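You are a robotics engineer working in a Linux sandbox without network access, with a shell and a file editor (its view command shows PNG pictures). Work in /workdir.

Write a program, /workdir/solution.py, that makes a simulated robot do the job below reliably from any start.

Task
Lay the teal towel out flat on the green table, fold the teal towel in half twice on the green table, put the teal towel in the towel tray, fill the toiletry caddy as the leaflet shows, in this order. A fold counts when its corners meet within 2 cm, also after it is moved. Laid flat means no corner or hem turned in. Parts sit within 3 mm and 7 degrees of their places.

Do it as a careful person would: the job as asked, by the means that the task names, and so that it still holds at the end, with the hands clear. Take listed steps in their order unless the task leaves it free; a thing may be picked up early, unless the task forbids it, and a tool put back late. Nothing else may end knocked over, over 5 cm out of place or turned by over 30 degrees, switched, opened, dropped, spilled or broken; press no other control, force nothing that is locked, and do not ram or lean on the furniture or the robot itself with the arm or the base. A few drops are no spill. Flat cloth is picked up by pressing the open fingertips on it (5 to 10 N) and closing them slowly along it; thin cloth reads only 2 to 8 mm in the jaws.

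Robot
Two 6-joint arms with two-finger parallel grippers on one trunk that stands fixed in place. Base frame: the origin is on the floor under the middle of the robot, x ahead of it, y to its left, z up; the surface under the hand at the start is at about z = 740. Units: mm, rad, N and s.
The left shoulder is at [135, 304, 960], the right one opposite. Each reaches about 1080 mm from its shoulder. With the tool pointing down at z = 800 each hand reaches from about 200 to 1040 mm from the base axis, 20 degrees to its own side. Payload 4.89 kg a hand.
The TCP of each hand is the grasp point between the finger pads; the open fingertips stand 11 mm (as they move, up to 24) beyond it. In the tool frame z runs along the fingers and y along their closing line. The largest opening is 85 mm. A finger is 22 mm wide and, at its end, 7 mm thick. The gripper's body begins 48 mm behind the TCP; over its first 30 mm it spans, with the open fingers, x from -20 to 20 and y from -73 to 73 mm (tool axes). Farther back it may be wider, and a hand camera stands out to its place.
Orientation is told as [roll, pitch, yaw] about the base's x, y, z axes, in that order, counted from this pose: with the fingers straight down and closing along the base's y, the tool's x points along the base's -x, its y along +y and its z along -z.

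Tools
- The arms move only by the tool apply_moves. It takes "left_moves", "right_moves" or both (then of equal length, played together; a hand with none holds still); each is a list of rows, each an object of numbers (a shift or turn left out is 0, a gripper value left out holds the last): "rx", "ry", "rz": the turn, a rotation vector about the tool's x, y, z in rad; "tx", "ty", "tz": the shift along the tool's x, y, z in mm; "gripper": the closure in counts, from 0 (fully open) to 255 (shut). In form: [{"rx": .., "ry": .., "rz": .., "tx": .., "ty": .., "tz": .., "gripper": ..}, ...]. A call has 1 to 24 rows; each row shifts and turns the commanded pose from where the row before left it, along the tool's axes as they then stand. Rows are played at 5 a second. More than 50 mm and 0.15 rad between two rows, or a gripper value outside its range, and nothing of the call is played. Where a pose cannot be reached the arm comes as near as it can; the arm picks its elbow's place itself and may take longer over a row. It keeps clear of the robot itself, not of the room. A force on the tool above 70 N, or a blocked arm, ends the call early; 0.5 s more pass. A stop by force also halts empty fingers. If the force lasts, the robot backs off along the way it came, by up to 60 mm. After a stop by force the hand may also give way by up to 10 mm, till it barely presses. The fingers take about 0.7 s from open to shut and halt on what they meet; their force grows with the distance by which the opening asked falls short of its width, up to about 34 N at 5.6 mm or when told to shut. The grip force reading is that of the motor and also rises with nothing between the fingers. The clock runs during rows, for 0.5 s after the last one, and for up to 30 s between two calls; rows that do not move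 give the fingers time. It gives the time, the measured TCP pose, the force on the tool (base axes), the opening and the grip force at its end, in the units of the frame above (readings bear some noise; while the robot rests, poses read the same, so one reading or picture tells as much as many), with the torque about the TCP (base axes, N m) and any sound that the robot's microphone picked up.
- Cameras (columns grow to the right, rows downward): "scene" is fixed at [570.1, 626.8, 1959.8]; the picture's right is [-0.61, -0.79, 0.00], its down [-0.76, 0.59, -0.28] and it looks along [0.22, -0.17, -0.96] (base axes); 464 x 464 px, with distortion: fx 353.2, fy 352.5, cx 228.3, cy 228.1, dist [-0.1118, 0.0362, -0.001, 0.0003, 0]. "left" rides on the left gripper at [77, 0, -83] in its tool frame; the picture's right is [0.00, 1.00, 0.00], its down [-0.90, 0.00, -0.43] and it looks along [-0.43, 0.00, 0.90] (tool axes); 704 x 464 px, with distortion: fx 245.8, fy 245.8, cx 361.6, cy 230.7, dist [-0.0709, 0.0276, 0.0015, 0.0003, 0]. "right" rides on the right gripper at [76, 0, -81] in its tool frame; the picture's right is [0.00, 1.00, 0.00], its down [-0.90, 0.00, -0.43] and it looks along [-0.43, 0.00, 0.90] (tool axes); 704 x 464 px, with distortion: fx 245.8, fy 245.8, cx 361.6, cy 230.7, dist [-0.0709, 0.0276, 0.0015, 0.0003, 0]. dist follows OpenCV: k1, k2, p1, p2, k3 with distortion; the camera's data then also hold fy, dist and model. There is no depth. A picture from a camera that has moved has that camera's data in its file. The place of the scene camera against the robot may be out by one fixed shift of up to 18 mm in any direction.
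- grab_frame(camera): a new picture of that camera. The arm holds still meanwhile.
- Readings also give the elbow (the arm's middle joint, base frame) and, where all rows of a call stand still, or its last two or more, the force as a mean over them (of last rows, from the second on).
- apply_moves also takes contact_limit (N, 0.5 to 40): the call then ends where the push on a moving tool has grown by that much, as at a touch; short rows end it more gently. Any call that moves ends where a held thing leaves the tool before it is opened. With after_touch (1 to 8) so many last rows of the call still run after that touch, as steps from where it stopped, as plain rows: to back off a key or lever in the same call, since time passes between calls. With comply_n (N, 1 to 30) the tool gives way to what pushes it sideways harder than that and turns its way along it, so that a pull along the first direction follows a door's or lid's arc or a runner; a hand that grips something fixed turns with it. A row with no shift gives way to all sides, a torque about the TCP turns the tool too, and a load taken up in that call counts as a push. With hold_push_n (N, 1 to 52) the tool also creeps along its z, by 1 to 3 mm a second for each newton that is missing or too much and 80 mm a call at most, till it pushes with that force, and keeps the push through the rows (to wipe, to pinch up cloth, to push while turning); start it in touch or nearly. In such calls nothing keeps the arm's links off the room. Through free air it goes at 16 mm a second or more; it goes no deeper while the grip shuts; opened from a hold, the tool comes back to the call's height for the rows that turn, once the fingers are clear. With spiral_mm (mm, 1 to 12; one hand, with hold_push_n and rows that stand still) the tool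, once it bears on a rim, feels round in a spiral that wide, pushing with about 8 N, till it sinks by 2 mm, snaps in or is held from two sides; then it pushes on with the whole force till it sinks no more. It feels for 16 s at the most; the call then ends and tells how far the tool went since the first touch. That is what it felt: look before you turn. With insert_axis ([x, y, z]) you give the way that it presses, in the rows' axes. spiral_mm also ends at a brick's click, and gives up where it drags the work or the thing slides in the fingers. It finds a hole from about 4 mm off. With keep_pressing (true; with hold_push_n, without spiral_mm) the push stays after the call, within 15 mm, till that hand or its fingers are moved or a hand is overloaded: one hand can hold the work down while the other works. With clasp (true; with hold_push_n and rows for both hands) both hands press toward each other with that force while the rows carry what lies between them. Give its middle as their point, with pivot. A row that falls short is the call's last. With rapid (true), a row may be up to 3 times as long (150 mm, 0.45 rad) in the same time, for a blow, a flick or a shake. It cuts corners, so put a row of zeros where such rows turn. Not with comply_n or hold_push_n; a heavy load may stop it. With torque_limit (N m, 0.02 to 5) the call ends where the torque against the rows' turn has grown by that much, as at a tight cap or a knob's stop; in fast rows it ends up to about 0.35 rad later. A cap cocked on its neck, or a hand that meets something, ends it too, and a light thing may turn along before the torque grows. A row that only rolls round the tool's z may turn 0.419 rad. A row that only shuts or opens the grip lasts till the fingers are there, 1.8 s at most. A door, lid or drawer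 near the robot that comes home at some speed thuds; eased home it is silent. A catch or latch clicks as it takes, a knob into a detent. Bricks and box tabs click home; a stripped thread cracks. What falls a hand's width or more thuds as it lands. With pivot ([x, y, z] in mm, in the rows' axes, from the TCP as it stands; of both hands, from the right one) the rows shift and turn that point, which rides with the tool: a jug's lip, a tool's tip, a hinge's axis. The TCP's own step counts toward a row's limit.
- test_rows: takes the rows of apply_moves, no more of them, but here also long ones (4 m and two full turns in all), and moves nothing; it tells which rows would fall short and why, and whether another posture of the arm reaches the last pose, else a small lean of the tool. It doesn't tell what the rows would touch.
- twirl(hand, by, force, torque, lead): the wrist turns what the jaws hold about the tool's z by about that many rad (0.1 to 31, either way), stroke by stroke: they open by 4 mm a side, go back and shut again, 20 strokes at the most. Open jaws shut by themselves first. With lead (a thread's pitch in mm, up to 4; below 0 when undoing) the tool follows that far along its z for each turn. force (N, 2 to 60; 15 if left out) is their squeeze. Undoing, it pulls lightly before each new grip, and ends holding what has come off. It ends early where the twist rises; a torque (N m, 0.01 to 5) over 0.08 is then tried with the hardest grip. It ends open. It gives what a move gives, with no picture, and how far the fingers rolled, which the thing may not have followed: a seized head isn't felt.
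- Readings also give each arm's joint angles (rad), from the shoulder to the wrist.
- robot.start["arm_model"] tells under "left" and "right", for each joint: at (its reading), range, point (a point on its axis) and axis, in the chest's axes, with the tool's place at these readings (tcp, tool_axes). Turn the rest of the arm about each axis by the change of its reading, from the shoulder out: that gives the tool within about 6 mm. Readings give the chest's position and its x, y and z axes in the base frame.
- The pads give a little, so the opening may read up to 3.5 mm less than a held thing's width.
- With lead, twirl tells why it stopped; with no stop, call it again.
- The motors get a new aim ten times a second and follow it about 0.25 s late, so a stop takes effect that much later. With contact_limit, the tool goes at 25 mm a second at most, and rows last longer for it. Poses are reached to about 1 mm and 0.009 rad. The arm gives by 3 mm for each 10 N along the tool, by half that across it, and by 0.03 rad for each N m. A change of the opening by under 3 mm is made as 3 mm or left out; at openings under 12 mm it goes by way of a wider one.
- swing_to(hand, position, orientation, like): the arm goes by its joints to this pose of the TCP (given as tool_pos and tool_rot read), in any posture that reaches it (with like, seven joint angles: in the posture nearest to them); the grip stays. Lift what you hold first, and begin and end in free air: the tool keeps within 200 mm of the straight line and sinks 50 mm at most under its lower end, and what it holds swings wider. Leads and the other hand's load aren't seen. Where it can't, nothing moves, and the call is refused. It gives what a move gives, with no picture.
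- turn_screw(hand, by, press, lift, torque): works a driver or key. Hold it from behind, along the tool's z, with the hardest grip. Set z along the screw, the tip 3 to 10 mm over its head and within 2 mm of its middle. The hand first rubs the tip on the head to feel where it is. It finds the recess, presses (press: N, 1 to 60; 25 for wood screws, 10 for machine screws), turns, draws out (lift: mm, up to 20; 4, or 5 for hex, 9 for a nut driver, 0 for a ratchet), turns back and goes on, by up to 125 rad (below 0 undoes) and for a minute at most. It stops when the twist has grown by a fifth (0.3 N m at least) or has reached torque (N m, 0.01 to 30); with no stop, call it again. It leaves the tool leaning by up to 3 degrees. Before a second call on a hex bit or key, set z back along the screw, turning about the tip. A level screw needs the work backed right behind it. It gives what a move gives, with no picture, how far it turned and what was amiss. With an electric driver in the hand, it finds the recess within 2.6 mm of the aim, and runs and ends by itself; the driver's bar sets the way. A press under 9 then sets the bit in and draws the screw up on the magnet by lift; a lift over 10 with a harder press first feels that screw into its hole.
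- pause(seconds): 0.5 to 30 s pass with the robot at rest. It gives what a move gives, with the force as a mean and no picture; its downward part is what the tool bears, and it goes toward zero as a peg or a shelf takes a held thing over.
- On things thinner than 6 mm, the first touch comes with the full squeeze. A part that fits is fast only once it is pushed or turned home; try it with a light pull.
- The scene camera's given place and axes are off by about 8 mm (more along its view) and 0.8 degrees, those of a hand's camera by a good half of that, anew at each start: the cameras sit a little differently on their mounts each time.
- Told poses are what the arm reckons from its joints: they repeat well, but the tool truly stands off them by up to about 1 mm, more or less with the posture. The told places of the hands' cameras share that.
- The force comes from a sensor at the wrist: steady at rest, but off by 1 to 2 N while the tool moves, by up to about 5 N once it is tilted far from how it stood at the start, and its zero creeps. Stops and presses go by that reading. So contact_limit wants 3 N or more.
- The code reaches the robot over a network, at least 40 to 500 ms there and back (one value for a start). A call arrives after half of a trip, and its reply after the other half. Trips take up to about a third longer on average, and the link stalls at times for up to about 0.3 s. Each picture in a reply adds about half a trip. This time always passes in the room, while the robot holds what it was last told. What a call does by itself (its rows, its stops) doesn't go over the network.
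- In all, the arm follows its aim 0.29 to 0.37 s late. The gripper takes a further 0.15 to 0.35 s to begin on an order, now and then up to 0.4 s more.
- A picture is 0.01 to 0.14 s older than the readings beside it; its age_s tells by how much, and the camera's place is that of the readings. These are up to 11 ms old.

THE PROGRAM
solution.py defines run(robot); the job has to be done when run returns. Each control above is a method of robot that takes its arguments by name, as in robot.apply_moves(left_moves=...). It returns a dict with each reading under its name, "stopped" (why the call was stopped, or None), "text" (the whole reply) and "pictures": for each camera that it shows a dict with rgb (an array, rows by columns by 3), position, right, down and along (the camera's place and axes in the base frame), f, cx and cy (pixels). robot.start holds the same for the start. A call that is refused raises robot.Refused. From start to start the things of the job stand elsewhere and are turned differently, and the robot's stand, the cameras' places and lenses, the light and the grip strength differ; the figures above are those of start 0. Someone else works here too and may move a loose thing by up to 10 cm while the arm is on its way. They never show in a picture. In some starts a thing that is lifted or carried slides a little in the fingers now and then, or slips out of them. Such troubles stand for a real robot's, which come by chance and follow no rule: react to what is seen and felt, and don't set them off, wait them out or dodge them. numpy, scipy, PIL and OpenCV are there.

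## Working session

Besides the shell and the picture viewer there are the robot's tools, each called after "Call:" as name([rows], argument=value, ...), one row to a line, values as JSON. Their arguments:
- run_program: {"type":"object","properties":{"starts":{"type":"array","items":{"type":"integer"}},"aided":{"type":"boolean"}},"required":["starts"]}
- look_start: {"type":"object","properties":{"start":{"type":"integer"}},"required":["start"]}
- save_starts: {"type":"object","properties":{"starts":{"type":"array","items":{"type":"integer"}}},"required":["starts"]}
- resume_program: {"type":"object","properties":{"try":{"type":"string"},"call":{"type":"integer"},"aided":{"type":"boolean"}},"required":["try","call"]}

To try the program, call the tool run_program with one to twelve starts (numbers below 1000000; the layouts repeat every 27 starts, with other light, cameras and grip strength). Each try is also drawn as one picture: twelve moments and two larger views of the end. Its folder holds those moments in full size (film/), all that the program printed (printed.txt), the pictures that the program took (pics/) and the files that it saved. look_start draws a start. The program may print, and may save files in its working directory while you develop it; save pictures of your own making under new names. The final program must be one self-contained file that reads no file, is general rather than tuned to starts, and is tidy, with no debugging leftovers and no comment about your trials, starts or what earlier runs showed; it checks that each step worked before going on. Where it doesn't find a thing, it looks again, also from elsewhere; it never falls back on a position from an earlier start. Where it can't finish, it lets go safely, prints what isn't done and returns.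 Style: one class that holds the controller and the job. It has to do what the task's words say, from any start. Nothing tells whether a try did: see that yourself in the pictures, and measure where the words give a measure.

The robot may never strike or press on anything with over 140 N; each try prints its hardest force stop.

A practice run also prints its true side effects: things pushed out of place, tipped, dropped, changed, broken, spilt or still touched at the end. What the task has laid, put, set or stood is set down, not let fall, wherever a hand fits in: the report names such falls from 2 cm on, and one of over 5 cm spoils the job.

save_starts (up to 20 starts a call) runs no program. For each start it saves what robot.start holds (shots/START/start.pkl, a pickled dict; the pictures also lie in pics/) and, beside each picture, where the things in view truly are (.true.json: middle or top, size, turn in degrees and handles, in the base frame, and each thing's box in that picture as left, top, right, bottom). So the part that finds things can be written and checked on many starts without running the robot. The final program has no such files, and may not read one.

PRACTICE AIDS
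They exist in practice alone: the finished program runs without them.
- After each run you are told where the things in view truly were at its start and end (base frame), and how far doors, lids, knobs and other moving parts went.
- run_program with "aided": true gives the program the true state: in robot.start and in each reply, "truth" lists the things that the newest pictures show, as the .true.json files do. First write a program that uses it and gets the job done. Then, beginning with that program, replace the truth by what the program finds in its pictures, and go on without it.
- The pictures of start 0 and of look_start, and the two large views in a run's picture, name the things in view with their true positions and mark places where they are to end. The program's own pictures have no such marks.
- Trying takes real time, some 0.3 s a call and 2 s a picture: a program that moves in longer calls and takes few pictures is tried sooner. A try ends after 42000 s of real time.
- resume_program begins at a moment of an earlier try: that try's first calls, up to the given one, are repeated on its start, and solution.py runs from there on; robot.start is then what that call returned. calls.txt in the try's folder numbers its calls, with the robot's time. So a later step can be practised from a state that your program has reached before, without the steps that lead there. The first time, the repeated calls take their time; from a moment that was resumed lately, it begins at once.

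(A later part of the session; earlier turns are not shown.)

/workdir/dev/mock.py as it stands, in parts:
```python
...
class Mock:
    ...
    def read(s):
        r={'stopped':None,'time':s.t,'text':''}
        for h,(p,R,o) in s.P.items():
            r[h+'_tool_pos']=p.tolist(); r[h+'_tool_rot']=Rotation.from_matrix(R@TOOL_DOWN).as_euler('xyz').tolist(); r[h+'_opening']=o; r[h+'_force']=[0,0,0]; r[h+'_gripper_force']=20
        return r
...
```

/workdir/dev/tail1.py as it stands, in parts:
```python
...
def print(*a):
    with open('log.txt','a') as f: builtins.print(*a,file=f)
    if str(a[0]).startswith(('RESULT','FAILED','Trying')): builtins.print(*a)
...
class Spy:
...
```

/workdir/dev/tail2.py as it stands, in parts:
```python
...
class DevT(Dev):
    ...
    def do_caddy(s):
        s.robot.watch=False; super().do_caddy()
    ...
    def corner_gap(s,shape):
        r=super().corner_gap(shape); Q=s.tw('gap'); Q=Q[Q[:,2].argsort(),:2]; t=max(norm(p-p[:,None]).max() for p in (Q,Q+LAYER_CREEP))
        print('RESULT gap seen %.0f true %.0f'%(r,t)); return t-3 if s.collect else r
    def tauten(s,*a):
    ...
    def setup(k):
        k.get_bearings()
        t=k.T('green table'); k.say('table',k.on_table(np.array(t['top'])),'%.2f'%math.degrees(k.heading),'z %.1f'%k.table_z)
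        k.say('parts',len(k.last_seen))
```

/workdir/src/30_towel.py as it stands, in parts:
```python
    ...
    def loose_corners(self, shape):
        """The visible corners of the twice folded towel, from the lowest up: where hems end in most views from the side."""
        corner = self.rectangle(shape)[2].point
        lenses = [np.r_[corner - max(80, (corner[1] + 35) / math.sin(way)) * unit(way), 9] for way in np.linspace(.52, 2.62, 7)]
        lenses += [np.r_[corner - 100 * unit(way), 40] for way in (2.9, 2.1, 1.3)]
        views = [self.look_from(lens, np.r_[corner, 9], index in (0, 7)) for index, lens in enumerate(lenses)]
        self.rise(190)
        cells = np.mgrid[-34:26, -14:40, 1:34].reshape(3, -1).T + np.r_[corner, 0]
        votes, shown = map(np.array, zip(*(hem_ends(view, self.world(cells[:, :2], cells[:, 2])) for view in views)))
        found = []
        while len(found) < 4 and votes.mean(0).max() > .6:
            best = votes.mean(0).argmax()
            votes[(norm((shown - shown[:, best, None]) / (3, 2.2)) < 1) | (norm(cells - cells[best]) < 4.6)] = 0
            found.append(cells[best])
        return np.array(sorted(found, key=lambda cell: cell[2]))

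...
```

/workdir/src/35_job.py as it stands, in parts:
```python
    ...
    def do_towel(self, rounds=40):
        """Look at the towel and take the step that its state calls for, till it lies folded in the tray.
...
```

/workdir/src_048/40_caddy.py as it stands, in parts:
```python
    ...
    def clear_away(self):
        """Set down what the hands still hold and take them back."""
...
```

```bash
cd /workdir; sed -i 's/votes.mean(0).max() > .6:/votes.mean(0).max() > .64:/' src/30_towel.py; cat > dev/r7.py <<'E'
def run(robot):
    k=DevT(Spy(robot)); k.limit=1300; k.setup()
    try:
        k.do_towel(); print('RESULT towel done t%d'%k.robot.time)
        k.do_caddy()
    except RuntimeError as e: print('FAILED',e)
    k.clear_away()
E
python3 - <<'E'
s=open('/workdir/dev/tail2.py').read()
s=s.replace("print('RESULT gap seen %.0f true %.0f'%(r,t))","print('RESULT gap seen %.1f true %.0f'%(r,t))")
open('/workdir/dev/tail2.py','w').write(s)
E
cat dev/mock.py | head -60; bash dev/build.sh r7; python3 dev/mock.py 0 1 12 15 22 2>&1 | tail -30 | cut -c1-200
```

```text
import sys,os; sys.path.insert(0,'/workdir'); sys.path.insert(0,'/workdir/dev'); os.chdir('/tmp')
import solution as S
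from solution import *
import builtins; print=builtins.print
from vis import truth
import inspect as I
class Mock:
    Refused=Exception
    def __init__(s):
        s.P={'left':[np.array([450.,510,1090]),TOOL_DOWN.copy(),85],'right':[np.array([440.,-420,1070]),attitude(1.5),85]}; s.t=0; s.start=s.read(); s.seen=set()
    def read(s):
        r={'stopped':None,'time':s.t,'text':''}
        for h,(p,R,o) in s.P.items():
            r[h+'_tool_pos']=p.tolist(); r[h+'_tool_rot']=Rotation.from_matrix(R@TOOL_DOWN).as_euler('xyz').tolist(); r[h+'_opening']=o; r[h+'_force']=[0,0,0]; r[h+'_gripper_force']=20
        return r
    def apply_moves(s,**k):
        for h in HANDS:
            for row in k.get(h+'_moves',[]):
                p,R,o=s.P[h]; t=np.array([row.get(a,0) for a in('tx','ty','tz')]); r=np.array([row.get(a,0) for a in('rx','ry','rz')])
                assert norm(t)<=50*(3 if k.get('rapid') else 1) and norm(r)<=.15,(t,r)
                p=p+R@t; R=R@Rotation.from_rotvec(r).as_matrix()
                if k.get('contact_limit') and p[2]+24*R[2,2]<742 and abs(R[2,2])>.7: p=p+(0,0,742-p[2]-24*R[2,2])
                if 'gripper' in row: assert 0<=row['gripper']<=255; o=max(85-row['gripper']/3,8)
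                s.P[h]=[p,R,o]; st,_,w=posture(h,p,R)
                if st>817 or abs(w)>2.97 or st<160:
                    f=[(x.function,x.lineno) for x in I.stack() if x.filename.endswith('solution.py') and x.function not in('call','play','move','carry','go','shift')][:2]
                    if (h,str(f)) not in s.seen: s.seen.add((h,str(f))); print('   reach',h,int(st),round(w,2),f,K.on_table(p).round(),int(p[2]-740))
        s.t+=.2*max(len(v) for a,v in k.items() if a.endswith('moves'))+.8
        return s.read()
def rect(u,v,a,b): return trace(outside(MAP-(u+a/2,v+b/2),(a,b))<0)
for i in map(int,sys.argv[1:]):
    T=truth(i); K=k=getattr(S,'X',DevT)(Spy(Mock())); k.robot.truth=T; k.heading=PI/4; k.origin=np.array(T['green table']['top'][:2])-421*unit(-PI/4)
    def box(t,size): return outside(turned(k.world(MAP)[...,:2]-t.get('top',t.get('centre'))[:2],-math.radians(t['yaw'])),size)<0
    taken=box(T['towel tray inside'],(240,300))|box(T['toiletries board'],(220,345))|box(T['toiletry caddy'],(200,122))|(MAP[...,1]>550)
    k.clearance=MAP_PITCH*(ndimage.distance_transform_edt(~taken)-ndimage.distance_transform_edt(taken)); c=T['toiletry caddy']; k.caddy=np.r_[c['centre'][:2],769,math.radians(c['yaw'])]
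    k.last_seen={p:(np.r_[T[n]['centre'][:2],T[n]['foot_top_z'][1],math.radians(T[n]['yaw'])],False) for p,n in zip(PARTS,NAMES.values())}
    k.look=lambda c='left':None
    fs=k.flat_spot(); fo=k.fold_spot(); print(i,'flat',fs*[1,1,57.3],'fold',fo*[1,1,57.3])
    k.look=lambda c='left',load=None:{'position':k.pose(c)[0]+k.pose(c)[1]@(77,0,-83),'tint':None}
    S.share=lambda v,c,p:(norm(p[...,:2]-p[0,len(p[0])//2,:2])<15).astype(float)
    real_trace=S.trace
    def fake_trace(m):
        if I.stack()[1].function!='take_flap': return real_trace(m)
        return Shape(None,[Corner(k.tip('right')[:2]+(60,-265),unit(1.0),3)],1)
    S.trace=fake_trace
    for h in ('right','left'):
        c=T['toiletry caddy']; k.look_at(k.world((-330,270)),330,PI/2,hand=h)
        for turn,lean in ((2.5,0),(.5,0),(.5,.5),(-1.3,.5),(-1.7,0)): k.look_at(np.r_[c['centre'][:2],769],210,turn,lean,h)
        k.park(h)
    def near(views,point,within,layers=1):
        if within==30: s=rect(point[0],point[1]-203,295,203); return k.rectangle(s)[1],s
        s=rect(point[0]-200,point[1],200,100); return k.rectangle(s)[2],s
    k.corner_near=near
    t=T['towel tray inside']; k.find_tray=lambda:np.r_[k.overview(np.array((300,210)),380) and k.on_table(np.array(t['top'])),math.radians(wrap(45-t['yaw'],180))]
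    def srect(sp,a,b): return trace(outside(turned(MAP-placed(sp,(a/2,b/2)),-sp[2]),(a,b))<0)
    k.overview(np.array((-20,230)))
    S.sample=lambda v,t,c:np.zeros(c.shape); S.lowest_tips=lambda m,p:[p[len(p)//2,len(p)//2]-(0,0,60)]
    k.open_out(rect(-80,125,200,150),0); k.withdraw(); k.overview(np.array((-20,230)))
    s=srect(fs,295,410); e=k.free_end(s); k.spread(k.take_end(*e)); k.withdraw(); k.overview(np.array((-20,230)))
    print('   lane',k.lane_edge(100),k.lane_edge(215),'room',k.room(s.line).min().round(),k.room(srect(fo,295,205).line).min().round()); assert k.is_flat(s); k.is_folded(s,2,6+10*np.True_); k.is_folded(s,1,6)
RESULT lifted D148 max 256 (136,58,1) (-62,37,8) (153,-101,35)
RESULT fold2T True box(145,204) t415 max 256 (136,58,1) (-62,37,8) (153,-101,35)
   time 734
12 flat [-167.   28.    0.] fold [-158.   14.    0.]
   lane -197.0 -164.0 room 9.0 50.0
RESULT flat t195
RESULT fold2T False box(294,408) t195 max 281 (136,58,1) (176,-112,4) (-62,37,7)
RESULT fold1 False box(294,408) t195 top-bottom [[-62.0, 37.0], [40.0, -170.0]]
RESULT gap seen inf true 281
RESULT lifted D148 max 281 (136,58,1) (176,-112,4) (-62,37,7)
RESULT fold2T True box(145,204) t411 max 281 (136,58,1) (176,-112,4) (-62,37,7)
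   time 731
15 flat [-176.   28.    0.] fold [-200.   14.    0.]
   lane -203.0 -203.0 room 10.0 27.0
RESULT flat t196
RESULT fold2T False box(294,408) t196 max 281 (136,58,1) (176,-114,4) (-62,36,7)
RESULT fold1 False box(294,408) t196 top-bottom [[-62.0, 36.0], [40.0, -172.0]]
RESULT gap seen inf true 281
RESULT lifted D144 max 281 (136,58,1) (176,-114,4) (-62,36,7)
RESULT fold2T True box(145,204) t411 max 281 (136,58,1) (176,-114,4) (-62,36,7)
   time 731
22 flat [-170.    63.4   -6.9] fold [-188.   14.    0.]
   lane -197.0 -173.0 room 22.0 33.0
RESULT flat t195
RESULT fold2T False box(294,409) t195 max 281 (135,59,1) (175,-113,4) (-62,37,7)
RESULT fold1 False box(294,409) t195 top-bottom [[-62.0, 37.0], [40.0, -172.0]]
RESULT gap seen inf true 281
RESULT lifted D148 max 281 (135,59,1) (175,-113,4) (-62,37,7)
RESULT fold2T True box(145,204) t416 max 281 (135,59,1) (175,-113,4) (-62,37,7)
   time 736
```

```bash
cd /workdir; for s in 20 26; do echo == $s; awk '/towel done/{f=1} f' runs/035_start$s/log.txt | grep -v "settle\|  caddy True" | cut -c1-170 | head -70; done
```

```text
== 20
RESULT towel done t543
#231 t583 inspect shampoo [703.9  64.4 826.1   0.2]  (array([0.9, 0.4, 0.1]), -137.0, 0)
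#231 t583   label err 0
#236 t593  take True check [-0.4  0.1] 0.75 at [-0.1 -0.2 12.3] open 22.1 18.7
#244 t606  seat True foot over caddy top -10.0 xy [ 0.3 -0.4] F [0.3, -0.7, 3.6] open 22.1
#246 t609 face shampoo
#255 t626   label err 1
faced shampoo 9 yaw 0.0
#264 t642 inspect conditioner [588.6 -43.8 826.1   0.2]  (array([0.6, 0.2, 0.1]), -137.0, 0)
#264 t642   label err 2
#271 t655  take True check [-0.3  0.1] 0.79 at [-1.  -0.3 12.5] open 22.1 17.8
#280 t670  seat True foot over caddy top -10.2 xy [0.2 0.4] F [0.2, 0.3, 8.8] open 22.1
#282 t673 face conditioner
#291 t690   label err 1
faced conditioner 9 yaw -1.0
#299 t706 inspect shower gel [422.7  30.9 755.1   0.7] lying (array([  6.7,   4.9, -16.9]), 132.0, 90)
#319 t751 inspect shower gel [720.5 253.3 817.1   0.2]  (array([0.5, 0.3, 0.1]), 146.0, 0)
#319 t751   label err 1
#326 t762  take True check [0.4 0.1] 0.75 at [ 0.1  0.4 11.7] open 22.1 18.8
#333 t776  seat True foot over caddy top -9.7 xy [-0.7  0.6] F [-0.2, -0.5, 1.0] open 22.1
#335 t779 face shower gel
#344 t797   label err 2
faced shower gel 9 yaw -1.0
#352 t812 inspect body lotion [523.1 -12.1 826.1  -0.2]  (array([ 0.1, -0.1,  0.1]), -132.0, 0)
#352 t812   label err 0
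#357 t822  take True check [-0.1  0.1] 0.79 at [ 0.   0.  12.6] open 22.1 18.1
#365 t836  seat True foot over caddy top -10.1 xy [ 0.2 -0.3] F [-0.8, -0.8, 3.6] open 22.1
#367 t839 face body lotion
#376 t856   label err 3
faced body lotion 9 yaw -1.0
#382 t869 inspect lip balm tin [518.6  63.2 772.1   0.2]  (array([0.6, 0.2, 0.1]), -165.0, 0)
#389 t881  take True check [-0.3  0.3] 0.83 at [ 0.1  0.1 15.5] open 34.0 18.1
#397 t894  seat True foot over caddy top -9.9 xy [ 0.3 -0.3] F [-0.5, 0.0, 1.1] open 34.0
#406 t911 inspect cotton bud pot [598.1  61.1 799.1   0. ]  (array([0.1, 0.1, 0.1]), -137.0, 0)
#411 t923  take True check [ 0.2 -0. ] 0.83 at [ 0.3 -0.3  4.4] open 40.1 18.2
#417 t933  seat True foot over caddy top -10.0 xy [ 0.1 -0. ] F [-0.2, 0.1, 0.7] open 40.1
#426 t950 inspect soap dish [655.7 115.2 769.1   0.8]  (array([0.7, 0.2, 0.1]), -137.0, 0)
#431 t962  take True check [ 0.1 -0. ] 1.00 at [ 0.1  0.2 13.6] open 58.1 18.1
#439 t976  seat True foot over caddy top -10.0 xy [-0.5 -0.2] F [-0.6, 0.5, 0.4] open 58.1
#448 t993 inspect pot lid [549.9 112.  766.1  -0. ]  (array([-0.1, -0. ,  0.1]), -137.0, 0)
#455 t1008  take True check [-0.4  0.4] 0.83 at [ 1.  -0.1 16. ] open 42.2 18.0
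#463 t1022  seat True foot over caddy top 33.4 xy [ 0.5 -0.5] F [-0.2, -0.3, 1.9] open 42.2
#472 t1039 inspect soap [669.1  18.2 764.6   2.1]  (array([ 0.1,  0.2, -3.4]), -62.0, 0)
RESULT nudge soap
#472 t1039  preslide (187,183,27) (174,181,19) (172,195,9) (193,196,9) open 0.26 top 44
#477 t1048  slid (187,183,27) (174,181,19) (172,195,9) (193,196,9) open 0.26 top 44
#477 t1048  nudged by [ 6.5 24.1  0.   0. ]
#484 t1061 inspect soap [673.9  36.8 764.6   2.1]  (array([ 0.9, -0.2, -3.4]), -62.0, 0)
#490 t1074  take True check [0.6 0.4] 0.71 at [-0.5  0.  17.8] open 43.9 18.4
#496 t1085  seat True foot over caddy top 3.0 xy [ 0.3 -0.4] F [0.1, -0.3, 1.8] open 43.9
RESULT misplaced [] t1106
caddy [722.0, -70.0, 759.0] -137.0 0
  shampoo         [-0.7 -0. ] [759.0, 836.0] yaw 1.0 tilt 0
  conditioner     [-0.6  0.2] [759.0, 836.0] yaw -1.0 tilt 0
  shower gel      [-0.4 -0.9] [759.0, 836.0] yaw -1.0 tilt 0
  body lotion     [0.4 0.1] [759.0, 836.0] yaw -1.0 tilt 0
  lip balm tin    [0.4 0.5] [759.0, 782.0] yaw 14.0 tilt 0
  cotton bud pot  [-0.3 -0.8] [759.0, 809.0] yaw -1.0 tilt 0
  soap dish       [ 0.1 -0.6] [759.0, 779.0] yaw 1.0 tilt 0
  pot lid         [ 0.4 -0.1] [802.0, 819.0] yaw -1.0 tilt 0
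  soap            [ 0.1 -0.6] [772.0, 791.0] yaw 1.0 tilt 0
== 26
RESULT towel done t596
#250 t633 inspect shampoo [634.8 284.  826.2  -0.2]  (array([0.8, 0. , 0.2]), -135.0, 0)
#250 t633   label err 0
#257 t644  take True check [-0.1 -0.1] 0.75 at [-0.1 -0.2 12.9] open 22.1 17.8
#263 t653  seat True foot over caddy top -10.2 xy [0.1 0. ] F [1.0, 0.1, 1.2] open 22.1
#265 t656 face shampoo
#274 t672   label err 0
faced shampoo 9 yaw 1.0
#283 t687 inspect conditioner [501.7 104.7 755.2   0.9] lying (array([  6.7,   7.7, -20.8]), -37.0, 90)
#303 t730 inspect conditioner [646.5 458.4 817.2  -0.2]  (array([0.5, 0.4, 0.2]), 3.0, 0)
#303 t730   label err 2
#311 t745  take True check [ 0.3 -0.1] 0.79 at [ 0.6 -0.4 13.2] open 22.1 18.6
#319 t760  seat True foot over caddy top -10.0 xy [-0.5  0.1] F [0.6, 0.3, 3.8] open 22.1
#321 t763 face conditioner
#330 t779   label err 1
faced conditioner 9 yaw -1.0
#338 t792 inspect shower gel [579.  228.  826.2  -0.2]  (array([1. , 0. , 0.2]), -135.0, 0)
#338 t792   label err 0
#344 t803  take True check [-0.6  0.1] 0.79 at [ 0.5 -0.1 12.4] open 22.1 18.4
#352 t815  seat True foot over caddy top -9.8 xy [ 1.  -0.4] F [0.8, 0.1, 0.9] open 22.1
#354 t817 face shower gel
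#363 t833   label err 1
faced shower gel 9 yaw -3.0
#371 t847 inspect body lotion [463.  205.1 826.2  -0.2]  (array([1. , 0.1, 0.2]), 77.0, 0)
#371 t847   label err 1
#379 t864  take True check [0.4 0.3] 0.79 at [-0.2 -0.8 12.6] open 22.1 18.2
    #380 stopped in row 4 (left hand): the held thing left the tool; the comman | stopped in row 4 (left hand): the held thing left the tool; the commanded pose is now th
#397 t899 inspect body lotion [428.6 172.1 755.2   0.8] lying (array([  7.6,   6.1, -19.8]), 135.0, 90)
#417 t941 inspect body lotion [647.3 458.5 817.2  -0.2]  (array([0.3, 0.5, 0.2]), 162.0, 0)
#417 t941   label err -1
#422 t949  take True check [ 0.2 -0.2] 0.79 at [-0.6  0.1 13. ] open 22.1 18.5
#430 t963  seat True foot over caddy top -9.9 xy [ 0.6 -0.1] F [0.9, 0.5, 0.4] open 22.1
#432 t965 face body lotion
#441 t981   label err 1
faced body lotion 9 yaw 1.0
#448 t994 inspect lip balm tin [414.2 238.5 772.2   0. ]  (array([0.2, 0.5, 0.2]), 131.0, 0)
#455 t1006  take True check [-0.7  0. ] 0.83 at [ 0.2 -0.  15.4] open 34.3 18.3
#461 t1016  seat True foot over caddy top -9.8 xy [ 0.2 -0.2] F [0.7, -0.2, 0.2] open 34.3
#470 t1031 inspect cotton bud pot [486.8 340.8 799.2  -0.1]  (array([ 0.8, -0.2,  0.2]), 41.0, 0)
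#475 t1043  take True check [-0.1 -0. ] 0.83 at [-0.   0.1  4.4] open 40.0 18.5
#483 t1055  seat True foot over caddy top -9.7 xy [ 0.2 -0.3] F [0.7, -0.1, 0.3] open 40.0
#492 t1070 inspect soap dish [585.2 333.3 769.2   0.8]  (array([0.2, 0.3, 0.2]), -135.0, 0)
#499 t1084  take True check [ 0.1 -0.2] 1.00 at [-0.3 -0.4 13.9] open 58.0 18.3
#505 t1094  seat True foot over caddy top -10.0 xy [-0.3 -0.1] F [0.3, -0.5, 0.9] open 58.0
#514 t1110 inspect pot lid [443.6 297.7 766.2  -0. ]  (array([ 0.6, -0.3,  0.2]), 148.0, 0)
#519 t1121  take True check [-0.4  0.4] 0.88 at [ 0.3  0.  15.5] open 41.1 17.6
#527 t1133  seat True foot over caddy top 33.3 xy [-0.1 -0.6] F [0.6, -0.3, 3.6] open 41.1
#536 t1148 inspect soap [536.  383.3 764.7   0.8]  (array([ 1. ,  0.3, -3.3]), -135.0, 0)
#543 t1162  take True check [ 0.1 -1.3] 1.00 at [-0.6 -0.2 18.1] open 43.9 18.8
    #544 stopped in row 4 (left hand): the held thing left the tool; the comman | stopped in row 4 (left hand): the held thing left the tool; the commanded pose is now th
#558 t1187 inspect soap [525.9 390.2 764.7   0.1]  (array([ 0.9,  0.2, -3.3]), -172.0, 0)
#563 t1195  take True check [-0.5 -1.5] 0.83 at [ 0. -0. 18.] open 43.9 18.3
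#569 t1205  seat True foot over caddy top 3.3 xy [ 0.7 -0.1] F [1.2, 0.5, 0.7] open 43.9
RESULT misplaced [] t1224
caddy [656.0, 150.0, 759.0] -135.0 0
  shampoo         [-0.1  0.4] [759.0, 836.0] yaw 1.0 tilt 0
  conditioner     [-0.7  1.1] [759.0, 836.0] yaw -1.0 tilt 0
  shower gel      [0.  0.4] [759.0, 836.0] yaw -3.0 tilt 0
  body lotion     [-0.6 -0.4] [759.0, 836.0] yaw 1.0 tilt 0
  lip balm tin    [0.1 0.1] [759.0, 782.0] yaw -109.0 tilt 0
  cotton bud pot  [-0.6  0.8] [759.0, 809.0] yaw 176.0 tilt 0
  soap dish       [-0.1 -0.6] [759.0, 779.0] yaw 0.0 tilt 0
  pot lid         [0.1 0.1] [802.0, 819.0] yaw -77.0 tilt 0
  soap            [-0.8  0.1] [772.0, 791.0] yaw -1.0 tilt 0
```

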